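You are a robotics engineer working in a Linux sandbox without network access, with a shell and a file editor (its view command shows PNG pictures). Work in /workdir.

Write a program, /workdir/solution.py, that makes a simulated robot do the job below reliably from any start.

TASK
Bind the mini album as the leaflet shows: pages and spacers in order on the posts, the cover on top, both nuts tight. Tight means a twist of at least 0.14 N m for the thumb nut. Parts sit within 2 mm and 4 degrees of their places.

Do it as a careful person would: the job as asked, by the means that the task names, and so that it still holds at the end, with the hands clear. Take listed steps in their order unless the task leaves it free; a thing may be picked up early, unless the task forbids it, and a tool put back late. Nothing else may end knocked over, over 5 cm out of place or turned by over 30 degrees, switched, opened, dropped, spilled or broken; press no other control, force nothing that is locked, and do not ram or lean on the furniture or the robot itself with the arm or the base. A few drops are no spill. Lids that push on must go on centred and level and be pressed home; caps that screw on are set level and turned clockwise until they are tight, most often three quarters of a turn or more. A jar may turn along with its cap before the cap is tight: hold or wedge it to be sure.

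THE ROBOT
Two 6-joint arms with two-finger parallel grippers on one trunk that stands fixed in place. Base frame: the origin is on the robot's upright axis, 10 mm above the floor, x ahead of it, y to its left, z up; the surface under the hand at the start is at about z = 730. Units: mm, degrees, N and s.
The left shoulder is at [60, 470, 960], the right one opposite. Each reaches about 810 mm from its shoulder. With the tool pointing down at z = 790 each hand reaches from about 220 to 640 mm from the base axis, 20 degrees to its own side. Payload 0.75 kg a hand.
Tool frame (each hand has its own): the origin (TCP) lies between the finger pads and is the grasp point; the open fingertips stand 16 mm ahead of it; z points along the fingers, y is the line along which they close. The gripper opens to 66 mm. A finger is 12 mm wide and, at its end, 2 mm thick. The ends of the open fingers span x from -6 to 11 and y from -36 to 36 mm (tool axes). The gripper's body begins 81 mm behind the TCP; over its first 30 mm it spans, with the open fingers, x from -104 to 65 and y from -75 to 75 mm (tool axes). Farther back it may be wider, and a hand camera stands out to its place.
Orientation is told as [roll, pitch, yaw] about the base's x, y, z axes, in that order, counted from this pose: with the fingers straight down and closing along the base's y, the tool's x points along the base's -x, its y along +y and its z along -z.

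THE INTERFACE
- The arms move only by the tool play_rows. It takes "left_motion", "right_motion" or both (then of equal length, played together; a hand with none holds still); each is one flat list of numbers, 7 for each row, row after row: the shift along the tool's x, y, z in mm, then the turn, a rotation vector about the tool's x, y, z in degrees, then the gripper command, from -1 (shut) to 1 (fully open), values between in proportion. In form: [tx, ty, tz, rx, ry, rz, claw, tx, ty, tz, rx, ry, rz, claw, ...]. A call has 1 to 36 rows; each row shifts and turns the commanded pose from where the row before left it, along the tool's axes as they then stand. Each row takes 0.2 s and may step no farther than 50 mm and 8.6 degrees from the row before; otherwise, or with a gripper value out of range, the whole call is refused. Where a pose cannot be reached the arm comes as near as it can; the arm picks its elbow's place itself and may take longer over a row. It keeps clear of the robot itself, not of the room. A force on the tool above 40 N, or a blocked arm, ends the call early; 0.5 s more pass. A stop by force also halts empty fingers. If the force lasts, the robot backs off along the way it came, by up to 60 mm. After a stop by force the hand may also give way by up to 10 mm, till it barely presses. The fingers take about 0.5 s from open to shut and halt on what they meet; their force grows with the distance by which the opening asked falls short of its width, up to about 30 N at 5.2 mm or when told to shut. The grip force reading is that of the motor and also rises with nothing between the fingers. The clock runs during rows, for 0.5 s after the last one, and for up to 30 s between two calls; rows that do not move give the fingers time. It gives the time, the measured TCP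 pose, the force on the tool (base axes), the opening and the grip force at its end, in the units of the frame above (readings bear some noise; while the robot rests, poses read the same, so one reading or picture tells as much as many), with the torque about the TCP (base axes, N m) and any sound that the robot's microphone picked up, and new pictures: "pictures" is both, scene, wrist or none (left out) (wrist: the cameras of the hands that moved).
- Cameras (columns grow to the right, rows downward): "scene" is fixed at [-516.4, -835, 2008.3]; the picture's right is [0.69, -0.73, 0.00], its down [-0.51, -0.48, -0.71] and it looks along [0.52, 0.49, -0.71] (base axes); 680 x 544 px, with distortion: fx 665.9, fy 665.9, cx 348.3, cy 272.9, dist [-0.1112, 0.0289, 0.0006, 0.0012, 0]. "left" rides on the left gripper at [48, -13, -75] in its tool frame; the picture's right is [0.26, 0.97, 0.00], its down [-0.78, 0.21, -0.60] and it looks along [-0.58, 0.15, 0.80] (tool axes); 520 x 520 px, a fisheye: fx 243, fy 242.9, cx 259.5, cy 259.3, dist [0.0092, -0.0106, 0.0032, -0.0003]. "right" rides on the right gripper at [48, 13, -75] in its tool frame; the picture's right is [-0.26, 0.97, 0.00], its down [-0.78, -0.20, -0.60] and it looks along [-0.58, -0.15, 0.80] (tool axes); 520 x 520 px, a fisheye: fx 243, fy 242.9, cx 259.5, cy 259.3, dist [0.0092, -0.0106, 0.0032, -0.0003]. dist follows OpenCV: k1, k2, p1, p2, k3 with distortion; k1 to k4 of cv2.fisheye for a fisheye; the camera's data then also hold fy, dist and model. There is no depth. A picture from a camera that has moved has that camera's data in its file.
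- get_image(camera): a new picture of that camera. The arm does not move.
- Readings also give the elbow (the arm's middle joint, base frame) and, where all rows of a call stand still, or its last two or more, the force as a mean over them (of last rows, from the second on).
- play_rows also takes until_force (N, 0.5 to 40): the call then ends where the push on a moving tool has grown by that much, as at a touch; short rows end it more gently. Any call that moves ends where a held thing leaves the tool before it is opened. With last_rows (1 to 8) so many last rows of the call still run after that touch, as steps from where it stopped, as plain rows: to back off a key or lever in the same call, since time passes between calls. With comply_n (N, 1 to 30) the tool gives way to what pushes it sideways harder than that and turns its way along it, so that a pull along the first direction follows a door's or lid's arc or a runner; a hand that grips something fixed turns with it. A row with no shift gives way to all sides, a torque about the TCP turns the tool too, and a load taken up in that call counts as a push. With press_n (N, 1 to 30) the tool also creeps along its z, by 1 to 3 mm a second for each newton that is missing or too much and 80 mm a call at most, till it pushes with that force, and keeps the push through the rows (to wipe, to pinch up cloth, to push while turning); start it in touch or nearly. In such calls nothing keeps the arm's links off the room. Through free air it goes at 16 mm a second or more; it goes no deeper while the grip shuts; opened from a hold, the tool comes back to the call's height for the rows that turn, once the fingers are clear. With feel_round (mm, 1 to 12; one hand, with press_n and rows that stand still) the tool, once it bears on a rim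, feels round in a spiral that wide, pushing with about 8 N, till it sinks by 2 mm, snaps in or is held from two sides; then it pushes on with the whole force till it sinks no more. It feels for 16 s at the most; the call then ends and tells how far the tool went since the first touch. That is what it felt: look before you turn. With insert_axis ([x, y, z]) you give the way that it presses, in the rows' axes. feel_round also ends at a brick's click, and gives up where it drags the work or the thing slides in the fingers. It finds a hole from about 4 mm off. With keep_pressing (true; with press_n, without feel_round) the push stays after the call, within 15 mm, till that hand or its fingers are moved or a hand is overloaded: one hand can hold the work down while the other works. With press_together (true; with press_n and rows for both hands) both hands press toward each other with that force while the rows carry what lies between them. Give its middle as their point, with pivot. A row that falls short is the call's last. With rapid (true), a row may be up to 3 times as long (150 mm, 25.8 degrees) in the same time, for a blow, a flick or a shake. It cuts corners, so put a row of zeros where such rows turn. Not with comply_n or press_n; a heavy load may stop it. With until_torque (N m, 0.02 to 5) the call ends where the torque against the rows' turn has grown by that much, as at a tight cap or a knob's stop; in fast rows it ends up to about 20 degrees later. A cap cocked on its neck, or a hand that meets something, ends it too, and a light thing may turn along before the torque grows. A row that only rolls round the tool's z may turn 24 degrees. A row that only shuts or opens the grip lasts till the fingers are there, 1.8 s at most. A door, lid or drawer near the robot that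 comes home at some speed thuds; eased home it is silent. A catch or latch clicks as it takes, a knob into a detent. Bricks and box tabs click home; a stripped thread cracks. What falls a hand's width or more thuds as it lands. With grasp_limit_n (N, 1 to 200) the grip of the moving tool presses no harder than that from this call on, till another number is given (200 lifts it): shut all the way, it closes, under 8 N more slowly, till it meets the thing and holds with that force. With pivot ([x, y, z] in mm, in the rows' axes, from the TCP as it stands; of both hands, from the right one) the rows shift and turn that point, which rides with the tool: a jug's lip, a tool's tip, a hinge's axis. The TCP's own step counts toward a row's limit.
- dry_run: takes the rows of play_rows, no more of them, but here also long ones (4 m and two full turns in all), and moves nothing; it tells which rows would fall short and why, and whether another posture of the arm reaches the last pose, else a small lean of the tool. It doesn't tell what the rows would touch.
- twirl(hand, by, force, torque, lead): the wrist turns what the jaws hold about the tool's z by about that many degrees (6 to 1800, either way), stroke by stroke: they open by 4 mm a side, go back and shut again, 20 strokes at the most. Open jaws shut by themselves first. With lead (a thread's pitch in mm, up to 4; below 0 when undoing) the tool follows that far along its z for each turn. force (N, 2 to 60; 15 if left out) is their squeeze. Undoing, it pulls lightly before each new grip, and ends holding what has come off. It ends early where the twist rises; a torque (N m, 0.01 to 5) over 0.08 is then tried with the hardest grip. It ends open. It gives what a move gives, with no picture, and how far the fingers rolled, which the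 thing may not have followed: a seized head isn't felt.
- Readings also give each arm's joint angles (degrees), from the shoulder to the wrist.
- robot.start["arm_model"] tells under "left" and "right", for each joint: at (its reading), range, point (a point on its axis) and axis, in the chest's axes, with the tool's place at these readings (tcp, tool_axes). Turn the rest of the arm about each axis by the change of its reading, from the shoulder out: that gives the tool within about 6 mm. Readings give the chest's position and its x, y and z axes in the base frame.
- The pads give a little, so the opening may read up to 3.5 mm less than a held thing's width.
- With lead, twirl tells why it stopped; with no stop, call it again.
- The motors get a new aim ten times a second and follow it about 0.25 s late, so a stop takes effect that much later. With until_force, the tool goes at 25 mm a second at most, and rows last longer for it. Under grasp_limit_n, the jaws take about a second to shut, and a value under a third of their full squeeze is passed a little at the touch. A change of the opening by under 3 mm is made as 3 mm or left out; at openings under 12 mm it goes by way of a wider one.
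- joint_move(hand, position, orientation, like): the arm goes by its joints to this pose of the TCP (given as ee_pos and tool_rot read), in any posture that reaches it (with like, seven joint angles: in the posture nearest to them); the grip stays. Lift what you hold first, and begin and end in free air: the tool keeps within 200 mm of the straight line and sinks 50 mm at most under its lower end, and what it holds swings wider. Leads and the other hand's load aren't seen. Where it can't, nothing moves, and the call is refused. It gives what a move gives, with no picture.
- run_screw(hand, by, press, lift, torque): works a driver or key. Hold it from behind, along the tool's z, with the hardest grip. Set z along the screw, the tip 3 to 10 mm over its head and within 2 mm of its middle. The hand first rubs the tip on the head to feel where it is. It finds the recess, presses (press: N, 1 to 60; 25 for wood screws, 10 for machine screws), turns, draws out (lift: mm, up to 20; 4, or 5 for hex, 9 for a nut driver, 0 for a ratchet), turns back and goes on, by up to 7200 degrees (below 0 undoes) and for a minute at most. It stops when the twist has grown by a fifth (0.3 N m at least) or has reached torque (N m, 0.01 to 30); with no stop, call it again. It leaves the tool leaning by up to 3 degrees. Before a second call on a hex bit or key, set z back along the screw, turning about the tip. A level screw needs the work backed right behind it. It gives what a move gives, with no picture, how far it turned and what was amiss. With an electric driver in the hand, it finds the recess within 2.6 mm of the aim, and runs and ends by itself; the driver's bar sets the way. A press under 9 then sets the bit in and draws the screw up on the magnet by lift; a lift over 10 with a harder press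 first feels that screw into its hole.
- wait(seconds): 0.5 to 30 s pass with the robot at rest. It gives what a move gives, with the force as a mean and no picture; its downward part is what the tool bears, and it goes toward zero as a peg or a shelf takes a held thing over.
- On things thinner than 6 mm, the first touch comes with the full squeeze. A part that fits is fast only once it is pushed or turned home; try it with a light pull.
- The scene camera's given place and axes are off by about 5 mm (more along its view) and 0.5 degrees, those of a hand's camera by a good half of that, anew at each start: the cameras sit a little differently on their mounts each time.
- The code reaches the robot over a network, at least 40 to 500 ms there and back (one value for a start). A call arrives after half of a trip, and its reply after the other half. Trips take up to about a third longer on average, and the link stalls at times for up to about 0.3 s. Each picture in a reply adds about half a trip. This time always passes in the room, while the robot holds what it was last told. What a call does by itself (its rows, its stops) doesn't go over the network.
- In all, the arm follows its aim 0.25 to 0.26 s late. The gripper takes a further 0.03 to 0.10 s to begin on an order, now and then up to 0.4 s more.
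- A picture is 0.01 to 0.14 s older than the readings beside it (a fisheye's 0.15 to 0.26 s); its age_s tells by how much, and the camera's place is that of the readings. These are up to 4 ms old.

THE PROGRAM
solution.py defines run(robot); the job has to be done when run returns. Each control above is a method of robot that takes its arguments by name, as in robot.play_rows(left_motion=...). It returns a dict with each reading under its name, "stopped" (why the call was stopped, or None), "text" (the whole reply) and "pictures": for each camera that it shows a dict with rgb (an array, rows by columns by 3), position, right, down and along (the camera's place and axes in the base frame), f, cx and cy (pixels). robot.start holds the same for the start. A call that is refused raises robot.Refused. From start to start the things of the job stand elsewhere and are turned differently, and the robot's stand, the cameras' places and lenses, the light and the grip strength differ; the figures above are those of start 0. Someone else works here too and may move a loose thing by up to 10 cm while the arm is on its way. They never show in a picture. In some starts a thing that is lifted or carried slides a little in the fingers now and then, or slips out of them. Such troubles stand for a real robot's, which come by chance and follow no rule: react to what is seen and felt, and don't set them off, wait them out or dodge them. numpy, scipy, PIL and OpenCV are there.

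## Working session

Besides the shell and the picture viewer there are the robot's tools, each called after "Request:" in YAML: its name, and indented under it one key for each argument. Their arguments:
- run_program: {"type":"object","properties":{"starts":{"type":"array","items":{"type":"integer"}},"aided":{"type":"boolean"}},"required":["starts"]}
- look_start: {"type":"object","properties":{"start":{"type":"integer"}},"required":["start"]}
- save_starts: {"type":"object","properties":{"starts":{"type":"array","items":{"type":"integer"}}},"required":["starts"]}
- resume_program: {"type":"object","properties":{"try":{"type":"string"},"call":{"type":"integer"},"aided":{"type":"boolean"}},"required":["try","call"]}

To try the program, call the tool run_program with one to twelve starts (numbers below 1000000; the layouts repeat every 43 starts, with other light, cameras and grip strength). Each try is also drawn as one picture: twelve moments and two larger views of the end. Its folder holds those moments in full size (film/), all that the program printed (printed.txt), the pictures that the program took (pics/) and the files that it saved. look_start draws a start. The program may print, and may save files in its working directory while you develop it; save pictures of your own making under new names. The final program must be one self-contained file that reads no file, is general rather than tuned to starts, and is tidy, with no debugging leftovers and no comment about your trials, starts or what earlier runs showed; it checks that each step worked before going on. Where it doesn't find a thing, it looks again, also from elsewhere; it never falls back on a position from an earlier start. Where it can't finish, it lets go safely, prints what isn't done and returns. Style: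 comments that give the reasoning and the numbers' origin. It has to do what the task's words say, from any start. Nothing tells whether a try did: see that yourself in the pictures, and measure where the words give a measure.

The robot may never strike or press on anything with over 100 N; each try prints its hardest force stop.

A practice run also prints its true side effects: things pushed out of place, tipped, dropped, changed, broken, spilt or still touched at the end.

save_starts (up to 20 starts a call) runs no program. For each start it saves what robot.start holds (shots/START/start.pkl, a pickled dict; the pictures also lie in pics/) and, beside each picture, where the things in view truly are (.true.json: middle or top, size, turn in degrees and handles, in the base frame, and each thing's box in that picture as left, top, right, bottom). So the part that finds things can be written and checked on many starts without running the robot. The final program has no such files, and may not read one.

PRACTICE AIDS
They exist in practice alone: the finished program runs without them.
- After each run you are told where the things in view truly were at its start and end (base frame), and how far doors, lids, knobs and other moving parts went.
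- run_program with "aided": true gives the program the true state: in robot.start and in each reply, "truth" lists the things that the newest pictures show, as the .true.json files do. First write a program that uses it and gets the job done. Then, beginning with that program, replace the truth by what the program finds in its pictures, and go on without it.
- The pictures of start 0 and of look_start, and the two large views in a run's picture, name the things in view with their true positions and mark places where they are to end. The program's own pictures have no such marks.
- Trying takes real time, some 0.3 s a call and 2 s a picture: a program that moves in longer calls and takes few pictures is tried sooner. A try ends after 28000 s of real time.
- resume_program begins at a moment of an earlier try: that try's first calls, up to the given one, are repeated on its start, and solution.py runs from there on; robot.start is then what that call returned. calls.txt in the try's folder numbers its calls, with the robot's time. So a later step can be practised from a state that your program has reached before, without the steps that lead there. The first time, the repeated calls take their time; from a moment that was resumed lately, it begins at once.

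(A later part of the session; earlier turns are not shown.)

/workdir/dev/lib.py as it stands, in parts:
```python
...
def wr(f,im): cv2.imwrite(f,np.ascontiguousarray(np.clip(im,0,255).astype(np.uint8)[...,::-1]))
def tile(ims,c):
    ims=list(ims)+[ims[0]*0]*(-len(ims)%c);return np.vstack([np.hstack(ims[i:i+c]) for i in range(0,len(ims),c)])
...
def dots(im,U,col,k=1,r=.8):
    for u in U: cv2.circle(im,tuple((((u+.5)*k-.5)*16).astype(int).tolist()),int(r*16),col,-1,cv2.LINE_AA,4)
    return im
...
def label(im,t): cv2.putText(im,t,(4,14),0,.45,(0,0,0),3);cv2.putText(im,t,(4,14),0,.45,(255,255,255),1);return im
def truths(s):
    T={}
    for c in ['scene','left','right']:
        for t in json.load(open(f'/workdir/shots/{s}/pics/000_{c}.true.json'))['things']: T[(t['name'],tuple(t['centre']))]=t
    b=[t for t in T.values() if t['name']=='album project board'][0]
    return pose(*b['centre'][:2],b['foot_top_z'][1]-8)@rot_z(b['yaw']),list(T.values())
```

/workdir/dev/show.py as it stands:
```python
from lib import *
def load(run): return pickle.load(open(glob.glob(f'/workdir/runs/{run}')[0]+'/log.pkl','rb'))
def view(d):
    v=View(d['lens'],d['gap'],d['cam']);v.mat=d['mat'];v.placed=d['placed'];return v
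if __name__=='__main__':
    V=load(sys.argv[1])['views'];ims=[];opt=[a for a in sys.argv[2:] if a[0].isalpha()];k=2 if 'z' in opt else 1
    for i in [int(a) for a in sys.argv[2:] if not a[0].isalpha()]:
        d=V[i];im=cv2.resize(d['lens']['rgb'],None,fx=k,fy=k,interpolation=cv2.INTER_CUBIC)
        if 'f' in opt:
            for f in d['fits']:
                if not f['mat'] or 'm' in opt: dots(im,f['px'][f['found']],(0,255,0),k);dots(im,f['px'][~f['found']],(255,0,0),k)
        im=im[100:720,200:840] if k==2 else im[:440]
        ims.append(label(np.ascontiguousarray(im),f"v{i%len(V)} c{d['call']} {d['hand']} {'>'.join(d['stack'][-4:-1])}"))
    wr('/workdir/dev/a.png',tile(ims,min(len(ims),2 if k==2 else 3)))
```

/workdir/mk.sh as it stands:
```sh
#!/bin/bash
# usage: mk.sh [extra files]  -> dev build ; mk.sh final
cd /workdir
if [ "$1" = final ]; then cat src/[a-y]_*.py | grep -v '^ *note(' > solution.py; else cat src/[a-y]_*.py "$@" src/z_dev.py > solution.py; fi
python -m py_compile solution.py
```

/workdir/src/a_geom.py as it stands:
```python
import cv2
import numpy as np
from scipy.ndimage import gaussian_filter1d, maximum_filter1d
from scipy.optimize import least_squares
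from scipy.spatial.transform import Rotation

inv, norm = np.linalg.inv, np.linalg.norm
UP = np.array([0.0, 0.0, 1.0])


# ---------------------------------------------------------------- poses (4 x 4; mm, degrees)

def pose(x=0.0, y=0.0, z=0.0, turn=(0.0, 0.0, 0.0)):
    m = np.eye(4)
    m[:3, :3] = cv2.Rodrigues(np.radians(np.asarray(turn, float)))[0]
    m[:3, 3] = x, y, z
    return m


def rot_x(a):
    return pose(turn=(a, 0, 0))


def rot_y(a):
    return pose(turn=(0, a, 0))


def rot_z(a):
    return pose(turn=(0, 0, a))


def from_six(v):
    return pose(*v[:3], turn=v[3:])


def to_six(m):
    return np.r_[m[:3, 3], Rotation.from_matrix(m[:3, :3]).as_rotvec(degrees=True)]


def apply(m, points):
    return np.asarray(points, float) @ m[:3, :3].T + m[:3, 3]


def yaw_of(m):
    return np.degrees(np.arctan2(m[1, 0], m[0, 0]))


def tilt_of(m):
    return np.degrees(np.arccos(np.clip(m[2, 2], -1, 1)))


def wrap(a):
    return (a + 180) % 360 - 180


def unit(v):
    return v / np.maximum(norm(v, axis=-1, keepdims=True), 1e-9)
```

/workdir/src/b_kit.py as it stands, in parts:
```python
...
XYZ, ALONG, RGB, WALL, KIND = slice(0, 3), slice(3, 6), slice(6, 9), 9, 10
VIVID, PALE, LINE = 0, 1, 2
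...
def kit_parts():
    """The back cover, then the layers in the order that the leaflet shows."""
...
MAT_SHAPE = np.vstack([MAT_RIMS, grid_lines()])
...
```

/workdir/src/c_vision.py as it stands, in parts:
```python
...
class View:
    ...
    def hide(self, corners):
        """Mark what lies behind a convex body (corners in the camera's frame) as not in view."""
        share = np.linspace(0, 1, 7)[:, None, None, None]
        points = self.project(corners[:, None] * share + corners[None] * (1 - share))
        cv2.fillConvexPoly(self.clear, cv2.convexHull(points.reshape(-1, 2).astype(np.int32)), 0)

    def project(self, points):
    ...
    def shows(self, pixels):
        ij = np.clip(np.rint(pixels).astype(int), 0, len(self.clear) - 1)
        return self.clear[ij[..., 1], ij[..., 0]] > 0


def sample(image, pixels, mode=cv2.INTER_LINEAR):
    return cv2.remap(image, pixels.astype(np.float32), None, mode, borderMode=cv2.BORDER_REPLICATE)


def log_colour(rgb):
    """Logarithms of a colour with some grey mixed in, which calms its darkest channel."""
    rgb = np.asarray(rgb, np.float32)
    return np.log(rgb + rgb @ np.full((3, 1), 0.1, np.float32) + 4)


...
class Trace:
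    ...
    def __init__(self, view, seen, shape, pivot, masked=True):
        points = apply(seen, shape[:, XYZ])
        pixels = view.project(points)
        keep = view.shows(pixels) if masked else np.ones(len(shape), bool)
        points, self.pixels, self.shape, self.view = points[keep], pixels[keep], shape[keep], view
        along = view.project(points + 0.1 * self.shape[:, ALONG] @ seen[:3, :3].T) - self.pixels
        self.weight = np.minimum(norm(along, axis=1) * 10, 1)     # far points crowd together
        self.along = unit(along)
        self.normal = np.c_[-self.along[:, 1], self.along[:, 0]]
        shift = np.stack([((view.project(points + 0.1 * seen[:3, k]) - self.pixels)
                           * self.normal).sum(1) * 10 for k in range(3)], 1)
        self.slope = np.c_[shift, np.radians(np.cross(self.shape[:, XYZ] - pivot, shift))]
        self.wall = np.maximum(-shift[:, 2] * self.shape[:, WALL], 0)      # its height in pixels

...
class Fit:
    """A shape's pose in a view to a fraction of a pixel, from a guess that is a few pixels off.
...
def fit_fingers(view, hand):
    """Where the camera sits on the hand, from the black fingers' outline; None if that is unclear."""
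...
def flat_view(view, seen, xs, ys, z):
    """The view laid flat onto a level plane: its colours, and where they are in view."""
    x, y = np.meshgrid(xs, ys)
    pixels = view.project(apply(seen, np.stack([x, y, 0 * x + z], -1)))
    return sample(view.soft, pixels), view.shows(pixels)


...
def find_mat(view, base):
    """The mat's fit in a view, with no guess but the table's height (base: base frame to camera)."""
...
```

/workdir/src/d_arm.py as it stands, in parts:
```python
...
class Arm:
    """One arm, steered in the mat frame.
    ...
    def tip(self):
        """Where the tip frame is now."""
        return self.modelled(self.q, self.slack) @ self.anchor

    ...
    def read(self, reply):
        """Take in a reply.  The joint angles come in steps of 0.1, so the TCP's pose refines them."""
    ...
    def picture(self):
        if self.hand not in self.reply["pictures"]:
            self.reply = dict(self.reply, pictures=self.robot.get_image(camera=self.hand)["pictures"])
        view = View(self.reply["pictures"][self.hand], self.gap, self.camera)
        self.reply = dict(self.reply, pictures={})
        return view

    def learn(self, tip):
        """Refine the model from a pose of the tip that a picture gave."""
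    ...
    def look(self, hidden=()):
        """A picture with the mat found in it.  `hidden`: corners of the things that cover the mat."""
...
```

View /workdir/dev/a.png

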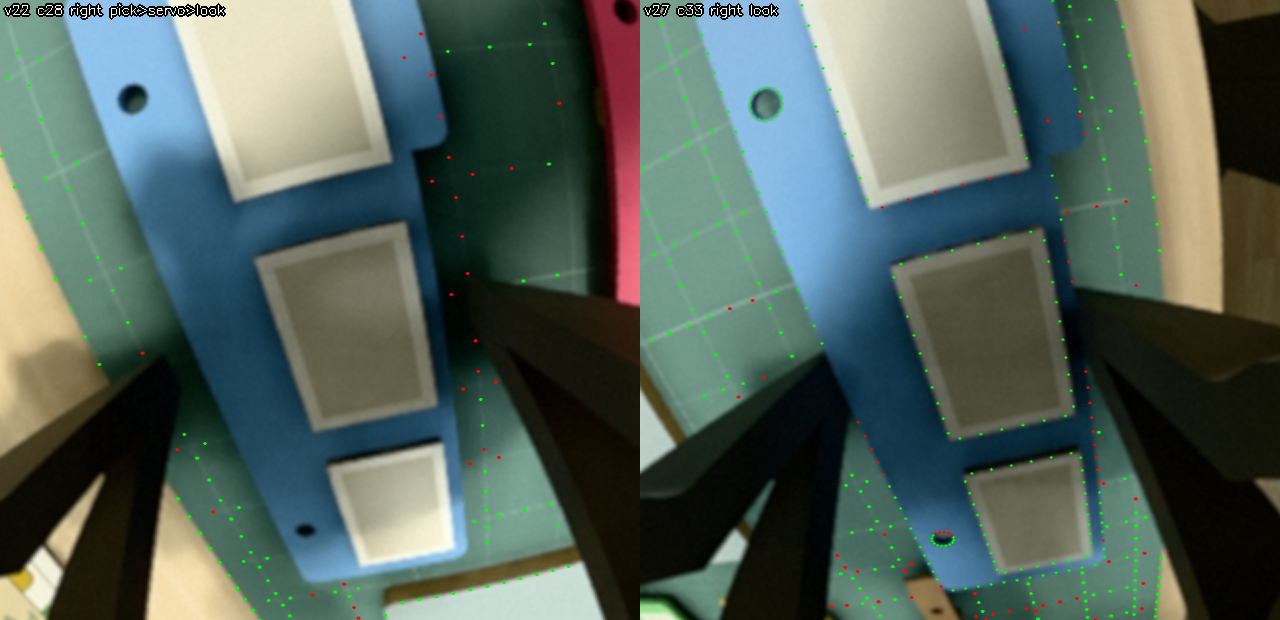

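```bash
cd /workdir && python - <<'E'
s=open('src/c_vision.py').read()
s=s.replace("""        self.slope = np.c_[shift,""","""        line = self.shape[:, KIND] == LINE                        # and far lines are too thin to show
        self.weight[line] *= np.minimum(norm(shift[line, :2], axis=1) / 1.2, 1) ** 2
        self.slope = np.c_[shift,""")
open('src/c_vision.py','w').write(s)
E
cd dev; cat > w6.py <<'E'
from show import *
def corners(p): return apply(p.pose,[[x*80,y,z] for x in(1,-1) for y in(p.width/2,-p.width/2-7*(p.tab is not None)) for z in(-8,5)])
S=[]
for run in('014*2','013*3'):
  for d in load(run)['views'][2:40:2]:
    v=view(d);piv=(inv(v.mat)@v.hand)[:3,3]
    for p in kit_parts(): v.hide(apply(v.mat,corners(p)))
    o=[]
    for sh in(0,6,25.4):
        f=Fit(v,v.mat@pose(sh,0,0),MAT_SHAPE,(2,2,2,.5,.5,.5),piv);o+=[f.share,f.count]
    S.append(o)
print(np.percentile(S,[0,10,50,90,100],axis=0))
# nut views with camera poses
class R: pass
OUT=[]
for s in (0,5,6,22,20):
    L=pickle.load(open(f'/workdir/runs/007_start{s}/log.pkl','rb'));B,T=truths(s);r=R();r.start=L[0]
    for h in('left','right'):
        a=Arm(r,h);first=True;vs=[]
        for x in L[3:]:
            if x['hand']!=h: continue
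            a.read(x)
            if h not in x['pictures'] or x['tag'] in('finger','local'): continue
            if first:
                v=a.picture();a.camera=a.camera@from_six(fit_fingers(v,a.camera));f=find_mat(v,a.camera@inv(a.tip));m=a.tip@inv(a.camera)@f.seen
                a.mat=pose(*m[:3,3])@rot_z(yaw_of(m));a.learn(inv(f.seen)@a.camera);first=False;v.mat=f.seen;v.placed=True
            else: v=a.look([corners(p) for p in kit_parts()])
            vs.append(dict(lens=v.lens,gap=v.gap,cam=v.hand,mat=v.mat,placed=v.placed,tag=x['tag']))
        nuts=[(apply(inv(B),t['centre']),t['tilt']) for t in L[0]['truth'] if t['name']=='thumb nut']
        OUT.append((s,h,vs,nuts));print(s,h,sum(v['placed'] for v in vs),len(vs))
pickle.dump(OUT,open('nutviews.pkl','wb'))
E
python w6.py
```

```text
[[  0.46  81.23   0.34  64.09   0.44  75.92]
 [  0.49 117.26   0.35  83.97   0.45  97.33]
 [  0.74 158.33   0.55 119.57   0.65 142.44]
 [  0.86 219.89   0.84 161.49   0.78 196.37]
 [  0.93 236.97   0.92 236.85   0.86 216.23]]
0 left 15 15
0 right 23 23
5 left 19 19
5 right 19 19
6 left 19 19
6 right 19 19
22 left 19 19
22 right 19 19
20 left 19 19
20 right 19 19
```

```bash
cd /workdir/dev; cat > w7.py <<'E'
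from show import *
OUT=pickle.load(open('nutviews.pkl','rb'))
def brassy(rgb):
    r,g,b=np.moveaxis(rgb,-1,0)
    return (b<0.4*g-2)&(r>0.85*g)&(r<1.75*g)&(g>22)
ims=[]
for s,h,vs,nuts in OUT:
    for d in vs:
        if d['tag']!='nut': continue
        v=view(d);c,t=min(nuts,key=lambda n:norm(apply(v.mat,n[0])));u=v.project(apply(v.mat,c))
        g=np.stack(np.meshgrid(*[np.arange(-30,30,1/3)]*2),-1)+u;rgb=sample(v.soft,g,cv2.INTER_CUBIC);m=brassy(rgb)
        im=np.clip(rgb,0,255).astype(np.uint8);cs,_=cv2.findContours(m.astype(np.uint8),cv2.RETR_LIST,cv2.CHAIN_APPROX_NONE);cv2.drawContours(im,cs,-1,(255,0,255))
        ims.append(label(im,f'{s} {t}'))
A=tile(ims,8);ims=[]
for s,h,vs,nuts in OUT[::2]+OUT[7:8]:
    v=view(vs[0]);xs,ys=np.arange(-360,360,1.5),np.arange(260,-200,-1.5);rgb,sh=flat_view(v,v.mat,xs,ys,5);rgb[brassy(rgb)]=(255,0,255);rgb[~sh]*=.3;ims.append(rgb)
wr('a.png',np.vstack([A,tile(ims,3)]))
E
python w7.py
```

```text
(no output)
```

View /workdir/dev/a.png

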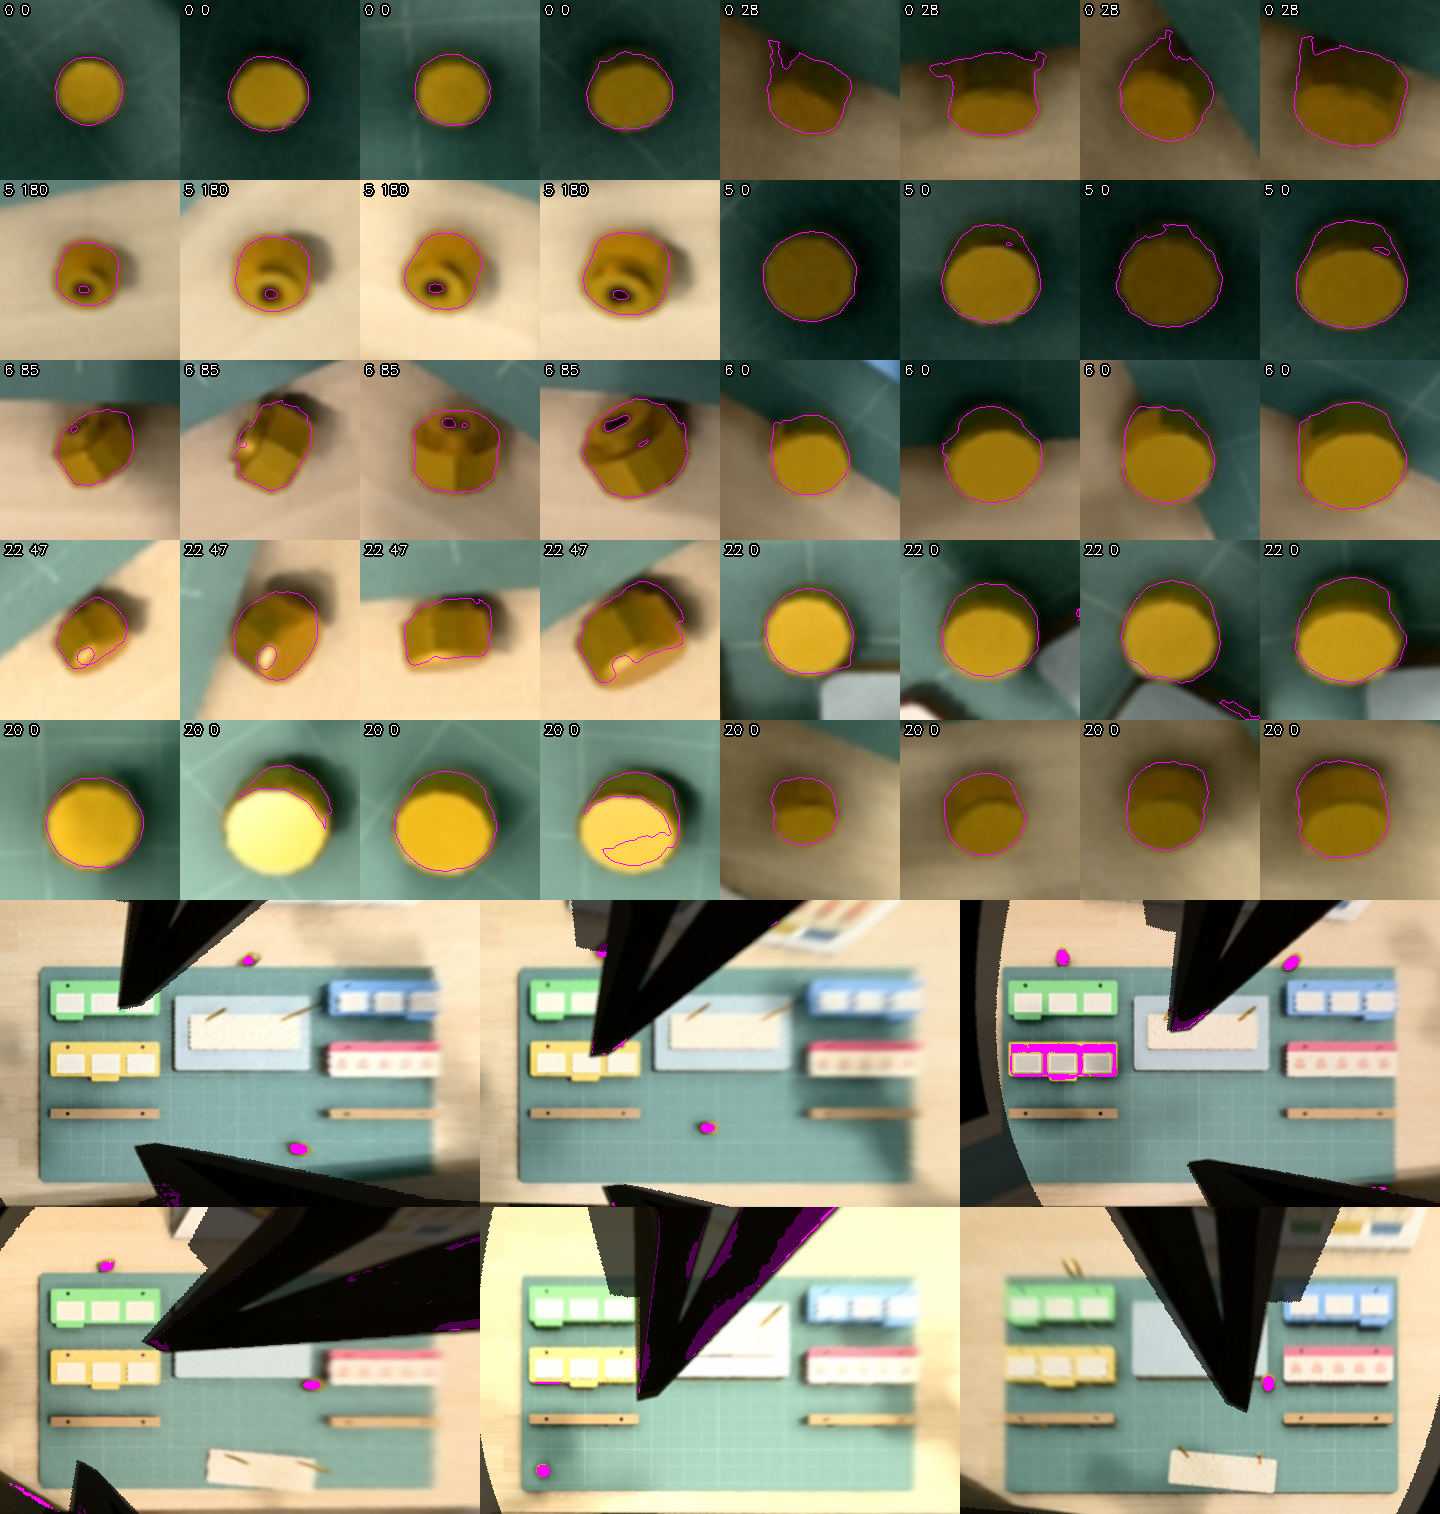

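```bash
cd /workdir; cat > src/cn_nut.py <<'E'


# ---------------------------------------------------------------- seeing the nuts

def brassy(rgb):
    r, g, b = np.moveaxis(rgb, -1, 0)
    return (b < 0.4 * g - 2) & (r > 0.85 * g) & (r < 1.75 * g) & (g > 22)


class Patch:
    """The surroundings of a nut in one view, as rays from its middle.

    Brass mirrors what is round it, so its edges are unreliable.  Instead each pixel votes on
    whether it is nut, and a pose scores the votes that its silhouette encloses.
    """

    ANGLES = np.radians(np.arange(0, 360, 10))
    RAYS = np.c_[np.cos(ANGLES), np.sin(ANGLES)]
    RADII = np.arange(0.125, 22, 0.25)

    def __init__(self, view, seen, middle):
        self.middle, self.eye = np.array(middle, float), inv(seen)[:3, 3]
        self.sight = unit(self.middle - self.eye)
        self.plane = np.linalg.svd(self.sight[None])[2][1:]
        self.view, self.seen = view, seen
        pixels = self.pixels(self.middle + self.RAYS[:, None] * self.RADII[:, None] @ self.plane)
        rgb, shown = sample(view.soft, pixels), view.shows(pixels)
        log = log_colour(rgb)
        log -= 0.8 * log.mean(-1, keepdims=True)                  # shade counts less than hue
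        around = np.vstack([log[:, 68::6][shown[:, 68::6] & ~brassy(rgb[:, 68::6])], np.zeros(3)])
        unlike = norm(log[:, :, None] - around, axis=-1).min(-1)
        warm = (rgb[..., 0] > 0.9 * rgb[..., 1]) & (rgb[..., 2] < 0.85 * rgb[..., 1])
        glare = warm & (rgb[..., 0] > 200) & (rgb[..., 1] > 160)
        votes = np.clip(unlike / np.where(glare, 0.1, 0.25) - 1, -1, (glare | brassy(rgb)) * 1.2 - 0.2)
        self.enclosed = np.cumsum(votes * shown * self.RADII, 1) * 0.25 / (18 * NUT_R ** 2)
        self.shown = shown[:, :48].mean()

    def pixels(self, points):
        return self.view.project(apply(self.seen, points))

    def support(self, centres, axes, radius):
        """How far discs reach along each ray."""
        scale = norm(self.middle - self.eye) / ((centres - self.eye) @ self.sight)
        rays = self.RAYS @ self.plane
        return scale[:, None] * ((centres - self.middle) @ rays.T
                                 + radius * np.sqrt(np.maximum(1 - (axes @ rays.T) ** 2, 0)))

    def score(self, middles, axes):
        """For each pose of a nut: about 1 where all of its silhouette is brass."""
        foot, neck, top = (middles + axes * (z - NUT_TOP / 2) for z in (0, COLLAR_TOP, NUT_TOP))
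        reach = np.max([self.support(foot, axes, COLLAR_R), self.support(neck, axes, NUT_R),
                        self.support(top, axes, NUT_R)], 0)
        radius = np.min([np.roll(reach, k, 1) / np.cos(np.radians(10 * k)) for k in range(-5, 6)], 0)
        rows = np.broadcast_to(np.arange(36.0), radius.shape)
        return map_coordinates(self.enclosed, [rows, radius * 4 - 1], order=1, mode="nearest").sum(1)

    def hole(self, middle, axis):
        """-1..1: whether a dark hole shows in the end that should have it, and only there."""
        facing = axis @ self.sight
        if abs(facing) < 0.4:
            return 0.0
        across = np.linalg.svd(axis[None])[2][1:]
        rings = self.RAYS @ across * np.array([1.0, 4.5])[:, None, None]
        centre = middle - np.sign(facing) * axis * NUT_TOP / 2
        inner, outer = sample(self.view.rgb, self.pixels(centre + rings))[..., 0].mean(1)
        return np.sign(facing) * np.clip((0.8 - inner / (outer + 1)) / 0.2, -1, 1)


def climb(score, mean, spread, rounds=10):
    """The highest place of a function of many rows at once (a cross-entropy search)."""
    random, cov = np.random.default_rng(0), np.diag(np.square(spread) + 1e-12)
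    for _ in range(rounds):
        tries = random.multivariate_normal(mean, cov, 250)
        best = tries[np.argsort(-score(tries))[:30]]
        mean, cov = best.mean(0), np.cov(best.T) * 1.4
    return mean, score(mean[None])[0]


def fit_nut(views, middle):
    """A loose nut's middle, its axis (from collar to top) and the fit's score, from several views."""
    def score(rows):
        return np.mean([p.score(rows[:, :3], unit(rows[:, 3:])) for p in patches], 0)

    for spread in (4, 2):
        patches = [Patch(view, view.mat, middle) for view in views]
        middle = climb(score, np.r_[middle, UP], [spread] * 3 + [0.5] * 3, 6)[0][:3]
    patches, fits = [Patch(view, view.mat, middle) for view in views], []
    for axis in np.vstack([np.eye(3), -np.eye(3)]):
        row, value = climb(score, np.r_[middle, axis], [1, 1, 1.5, 0.35, 0.35, 0.35])
        holes = np.mean([p.hole(row[:3], unit(row[3:])) for p in patches])
        fits.append((row[:3], unit(row[3:]), value + 0.08 * holes))
    return max(fits, key=lambda fit: fit[2])
E
sed -i 's/from scipy.ndimage import .*/from scipy.ndimage import gaussian_filter1d, map_coordinates/; /least_squares/d' src/a_geom.py
sed -i 's/^PHOTO_X = .*/&\nNUT_R, NUT_TOP, COLLAR_R, COLLAR_TOP = 10.0, 14.0, 6.5, 4.0/' src/b_kit.py
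sed -i 's/\[a-y\]_\*/[a-y]*/g' mk.sh dev/lib.py; mv src/d_arm.py src/e_arm.py; mv src/cn_nut.py src/d_nut.py
cd dev; cat > w8.py <<'E'
from show import *
import lib
OUT=pickle.load(open('nutviews.pkl','rb'));G=[]
for s,h,vs,nuts in OUT:
    V=[view(d) for d in vs if d['tag']=='nut']
    for k in range(0,len(V),4):
        c,t=min(nuts,key=lambda n:norm(apply(V[k].mat,n[0])));G.append((s,V[k:k+4],c,t))
for s,V,c,t in G:
    o=[]
    for sub in(V,V[:3],V[1:3]):
        t0=time.time();m,a,sc=fit_nut(sub,c+[2,-2,3]);o+=[m-c if sub is V else '',round(np.degrees(np.arccos(a[2]))),round(np.degrees(np.arctan2(a[1],a[0]))),round(sc,2),'|']
    print(s,t,round(m[2],1),*o,round(time.time()-t0,2))
for name,vals in(('NUT_R',(9.4,9.7,10,10.3)),('COLLAR_TOP',(3,4,5,6)),('COLLAR_R',(5,6,7,8))):
    keep=getattr(lib,name);o=[]
    for x in vals:
        setattr(lib,name,x);o.append(np.mean([fit_nut(V,c)[2]*lib.NUT_R**2 for s,V,c,t in G]))
    setattr(lib,name,keep);print(name,vals,np.array(o))
E
python w8.py
```

```text
0 0 10.2 [ 0.05  0.14 -0.62] 12 -18 1.1 |  9 -8 1.11 |  72 -18 1.13 | 0.22
0 28 -3.3 [-2.05  3.69 -5.01] 29 -61 1.02 |  30 -52 0.98 |  29 74 1.01 | 0.22
5 180 -6.1 [ 2.71  4.44 -4.44] 36 -116 0.99 |  40 -113 0.98 |  31 -98 1.0 | 0.21
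5 0 4.5 [-1.15  1.2  -2.53] 13 -56 1.12 |  13 -60 1.11 |  13 -62 1.11 | 0.21
6 85 -5.1 [-1.46  1.97 -5.05] 27 -82 0.96 |  27 -81 0.91 |  25 -91 0.92 | 0.21
6 0 3.1 [-1.53  2.41 -4.06] 20 -52 1.11 |  18 -52 1.1 |  15 -50 1.12 | 0.22
22 47 -0.4 [ 0.93  1.07 -1.  ] 50 100 0.84 |  54 102 0.87 |  54 101 0.91 | 0.22
22 0 3.8 [ 0.1   1.39 -3.47] 16 -98 1.02 |  16 -99 1.01 |  14 -73 1.03 | 0.21
20 0 4.3 [-0.64  2.65 -1.27] 12 -100 1.11 |  12 -100 1.1 |  14 -70 1.12 | 0.21
20 0 -5.5 [ 1.66  0.59 -2.58] 7 -43 1.13 |  3 -50 1.1 |  7 -43 1.11 | 0.2
NUT_R (9.4, 9.7, 10, 10.3) [101.39 103.04 103.77 103.66]
COLLAR_TOP (3, 4, 5, 6) [103.39 103.77 104.17 104.  ]
COLLAR_R (5, 6, 7, 8) [103.67 103.7  104.41 104.16]
```

```bash
cd /workdir/dev; cat >> show.py <<'E'
E
cat > nutdraw.py <<'E'
from show import *
import lib
def nutcrop(v,seen,m,a,t='',n=180,votes=False):
    p=Patch(v,seen,m);k=n/36;g=np.stack(np.meshgrid(*[(np.arange(n)-n/2)/k]*2),-1)
    x=unit(np.cross(seen[1,:3],p.sight));pl=np.array([x,np.cross(p.sight,x)])
    im=np.clip(sample(v.rgb,p.pixels(m+g@pl),cv2.INTER_CUBIC),0,255);im=(255*(im/255)**.7).astype(np.uint8)
    ac=np.linalg.svd(a[None])[2][1:]
    for z,r,col in((0,lib.COLLAR_R,(255,0,0)),(lib.COLLAR_TOP,lib.NUT_R,(0,255,255)),(lib.NUT_TOP,lib.NUT_R,(0,0,255))):
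        P=m+a*(z-lib.NUT_TOP/2)+r*Patch.RAYS[::2]@ac;sc=norm(m-p.eye)/((P-p.eye)@p.sight);dots(im,(P-m)@pl.T*sc[:,None]*k+n/2,col,1,1)
    return label(im,t)
E
cat > w9.py <<'E'
from nutdraw import *
OUT=pickle.load(open('nutviews.pkl','rb'));G=[];ims=[]
for s,h,vs,nuts in OUT:
    V=[view(d) for d in vs if d['tag']=='nut']
    for k in range(0,len(V),4):
        c,t=min(nuts,key=lambda n:norm(apply(V[k].mat,n[0])));G.append((s,V[k:k+4],c,t))
for s,V,c,t in G:
    m,a,sc=fit_nut(V,c)
    ims+=[nutcrop(v,v.mat,m,a,f'{s} {t} {np.degrees(np.arccos(a[2])):.0f} z{m[2]:.0f}') for v in V]
wr('a.png',tile(ims,8))
E
python w9.py
```

```text
(no output)
```

View /workdir/dev/a.png

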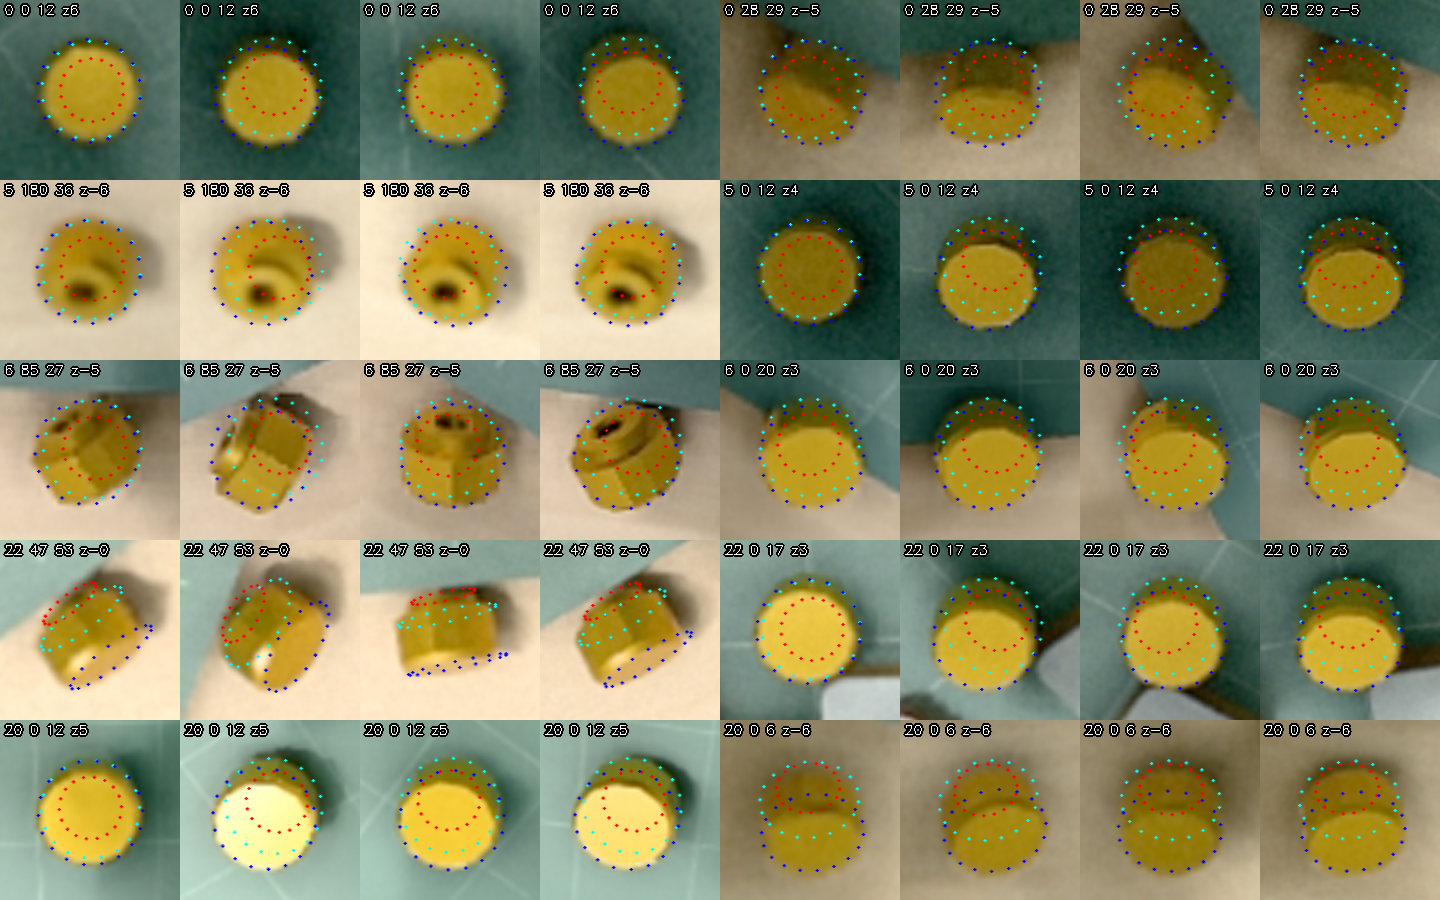

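```bash
cd /workdir; python - <<'E'
s=open('src/d_nut.py').read()
a=s.index("        foot, neck, top =");b=s.index("        radius = np.min")
s=s[:a]+"""        reach = np.max([self.support(middles + axes * (z - NUT_TOP / 2), axes, r) for z, r in NUT_PROFILE], 0)
"""+s[b:]
open('src/d_nut.py','w').write(s)
s=open('src/b_kit.py').read()
s=s.replace("NUT_R, NUT_TOP, COLLAR_R, COLLAR_TOP = 10.0, 14.0, 6.5, 4.0","NUT_R, NUT_TOP = 10.0, 14.0\nNUT_PROFILE = ((0.0, 6.5), (4.5, 9.8), (12.8, 9.8), (14.0, 8.8))      # height and radius of its rims")
open('src/b_kit.py','w').write(s)
s=open('dev/nutdraw.py').read()
s=s.replace("for z,r,col in((0,lib.COLLAR_R,(255,0,0)),(lib.COLLAR_TOP,lib.NUT_R,(0,255,255)),(lib.NUT_TOP,lib.NUT_R,(0,0,255))):","for (z,r),col in zip(np.array(lib.NUT_PROFILE)[[0,1,3]],((255,0,0),(0,255,255),(0,0,255))):")
open('dev/nutdraw.py','w').write(s)
E
cd dev; cat > w10.py <<'E'
from nutdraw import *
from scipy.optimize import minimize
OUT=pickle.load(open('nutviews.pkl','rb'));G=[];ims=[]
for s,h,vs,nuts in OUT:
    V=[view(d) for d in vs if d['tag']=='nut']
    for k in range(0,len(V),4):
        c,t=min(nuts,key=lambda n:norm(apply(V[k].mat,n[0])));G.append([s,V[k:k+4],c,t])
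def axes(t,az): return np.c_[np.sin(np.radians(t))*np.cos(np.radians(az)),np.sin(np.radians(t))*np.sin(np.radians(az)),0*az+np.cos(np.radians(t))]
for it in range(3):
    F=[]
    for g in G:
        s,V,c,t=g;P=[Patch(v,v.mat,c) for v in V]
        if t in(0,180): c[2]=7 if c[2]>3 else -2
        row,val=climb(lambda r:np.mean([p.score(r[:,:3],axes(t,r[:,3])) for p in P],0),np.r_[c,70],[1,1,0 if t in(0,180) else 1,30]);g[2]=row[:3];F.append((P,row[:3],axes(t,row[3:])[0],val))
    def f(x):
        lib.NUT_PROFILE=((0,x[0]),(x[1],x[2]),(x[3],x[2]),(14,x[4]))
        return -np.mean([p.score(m[None],a[None]) for P,m,a,_ in F for p in P])
    r=minimize(f,[6.5,4.5,9.8,12.8,8.8],method='Powell');f(r.x);print(r.x,r.fun,np.array([x[3] for x in F]))
for (s,V,c,t),(P,m,a,_) in zip(G,F): ims+=[nutcrop(v,v.mat,m,a,f'{s} {t} z{m[2]:.0f}') for v in V]
wr('a.png',tile(ims,8))
E
python w10.py
```

```text
[ 5.6   3.78  9.75 12.6   8.77] -0.9305821876897953 [1.02 0.87 0.85 1.01 0.88 0.96 0.8  0.9  0.99 1.  ]
[ 5.54  3.68  9.75 12.43  8.76] -0.9307693988066076 [1.02 0.91 0.86 1.   0.88 0.97 0.82 0.88 0.99 0.98]
[ 5.24  3.49  9.73 12.43  8.73] -0.9317445116442118 [1.02 0.91 0.86 1.01 0.88 0.97 0.82 0.88 0.99 0.98]
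```

View /workdir/dev/a.png

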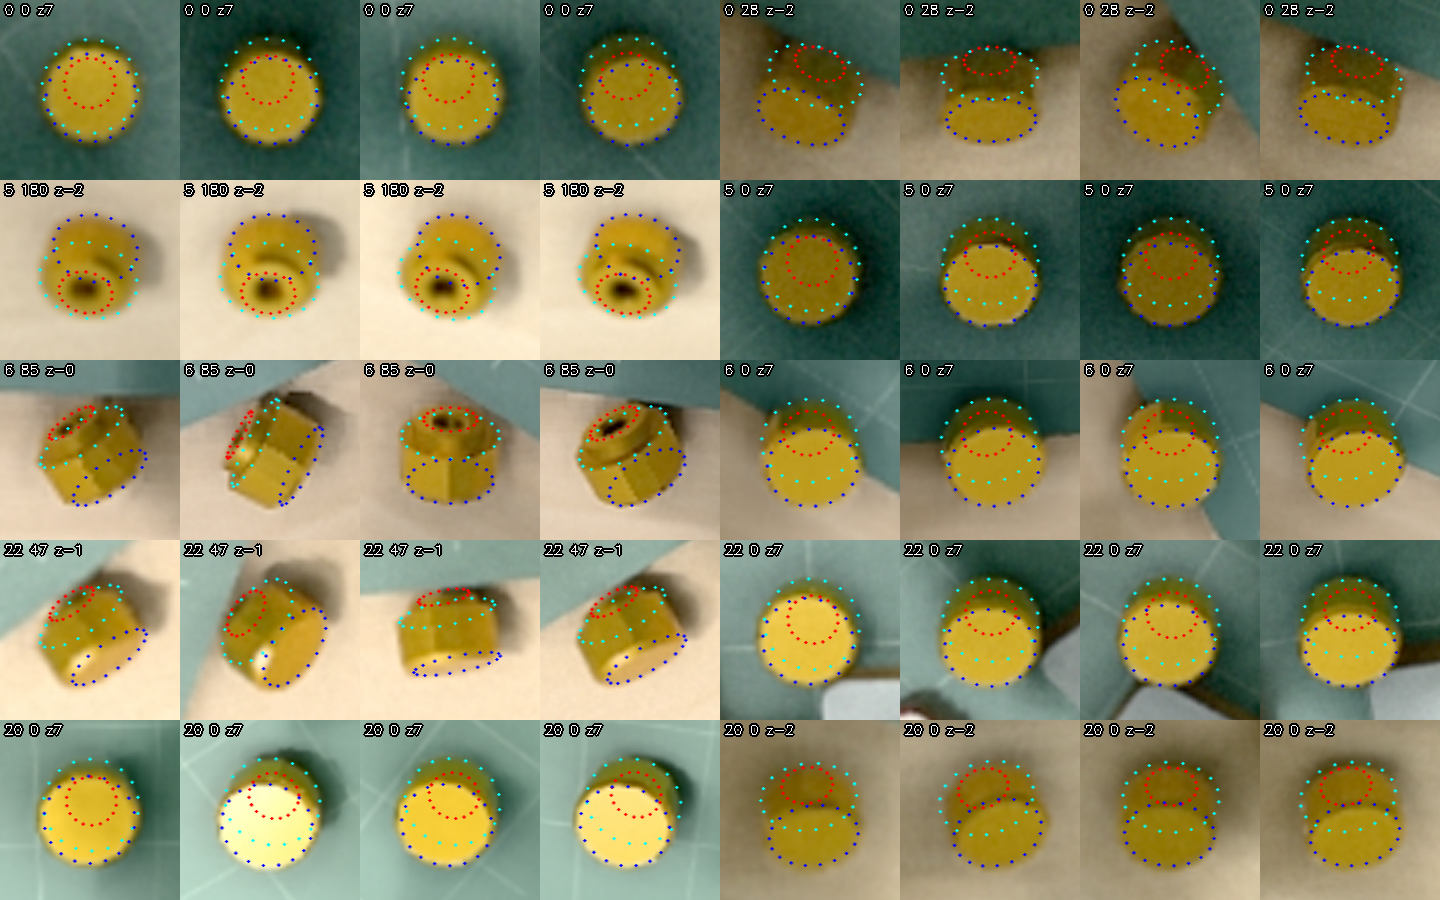

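```bash
cd /workdir; python - <<'E'
s=open('src/d_nut.py').read()
a=s.index("    def score(self");b=s.index("def climb")
s=s[:a]+'''    def score(self, middles, axes):
        """For each pose of a nut: about 1 for its silhouette, and up to 0.5 for the end in view."""
        reach = np.max([self.support(middles + axes * (z - NUT_TOP / 2), axes, r) for z, r in NUT_PROFILE], 0)
        radius = np.min([np.roll(reach, k, 1) / np.cos(np.radians(10 * k)) for k in range(-5, 6)], 0)
        rows = np.broadcast_to(np.arange(36.0), radius.shape)
        votes = map_coordinates(self.enclosed, [rows, radius * 4 - 1], order=1, mode="nearest").sum(1)
        # The top is an even disc with a sharp rim; the collar has a dark hole in its middle.
        facing = axes @ self.sight
        first = unit(np.cross(axes, self.sight + 1e-6))
        ring = self.RAYS[::2] @ np.stack([first, np.cross(axes, first)], 1)
        end = (middles - np.sign(facing)[:, None] * axes * NUT_TOP / 2)[:, None]
        hole, collar, inner, outer = (sample(self.light, self.pixels(end + r * ring)) for r in (1.2, 4.6, 7.8, 9.8))
        top = np.tanh(abs(inner - outer) / 0.2).mean(1) - np.tanh(np.c_[hole, collar, inner].std(1) / 0.3)
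        bottom = np.tanh((collar.mean(1) - hole.mean(1)) / 0.6)
        return votes + np.minimum(abs(facing), 0.5) * np.where(facing > 0, bottom, top)


'''+s[b:]
s=s.replace("        self.shown = shown[:, :48].mean()\n","        self.shown, self.light = shown[:, :48].mean(), np.log(view.soft[..., 0] + 10)\n")
a=s.index("    for spread in (4, 2):")
s=s[:a]+'''    for spread in (4, 2):
        patches = [Patch(view, view.mat, middle) for view in views]
        middle = climb(score, np.r_[middle, UP], [spread] * 3 + [0.5] * 3, 5)[0][:3]
    patches = [Patch(view, view.mat, middle) for view in views]
    row, value = max((climb(score, np.r_[middle, axis], [1, 1, 2, 0.3, 0.3, 0.3])
                      for axis in np.vstack([np.eye(3), -np.eye(3)])), key=lambda fit: fit[1])
    return row[:3], unit(row[3:]), value
'''
open('src/d_nut.py','w').write(s)
E
sed -i 's/^NUT_PROFILE = .*))/NUT_PROFILE = ((0.0, 5.8), (3.7, 9.75), (12.5, 9.75), (14.0, 8.8))/' src/b_kit.py
cd dev; sed -i '/^for name,vals/,$d' w8.py; python w8.py
```

```text
0 0 6.5 [ 0.67 -0.12 -0.93] 1 35 1.43 |  3 -16 1.42 |  3 42 1.45 | 0.39
0 28 -0.7 [-0.61  0.51 -0.65] 29 69 1.12 |  28 71 1.12 |  27 68 1.16 | 0.37
5 180 -2.7 [ 1.92  2.59 -0.94] 174 84 1.33 |  175 86 1.31 |  175 83 1.35 | 0.35
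5 0 6.2 [-0.58  0.06 -0.79] 4 48 1.47 |  4 7 1.47 |  4 31 1.47 | 0.39
6 85 -0.7 [-0.52 -1.17 -0.68] 97 123 1.2 |  97 123 1.16 |  100 121 1.15 | 0.36
6 0 6.0 [-0.15  0.75 -1.03] 3 144 1.33 |  3 147 1.33 |  3 112 1.36 | 0.35
22 47 -0.5 [ 1.01  0.28 -1.65] 89 69 0.96 |  91 69 0.97 |  48 99 0.98 | 0.36
22 0 6.1 [-0.02 -0.23 -1.16] 3 -3 1.38 |  5 -20 1.37 |  5 -12 1.42 | 0.37
20 0 6.3 [-0.64  1.91  0.12] 2 34 1.46 |  2 6 1.45 |  1 78 1.48 | 0.37
20 0 -2.6 [ 2.42 -0.64  0.45] 4 108 1.19 |  4 109 1.18 |  3 112 1.2 | 0.4
```

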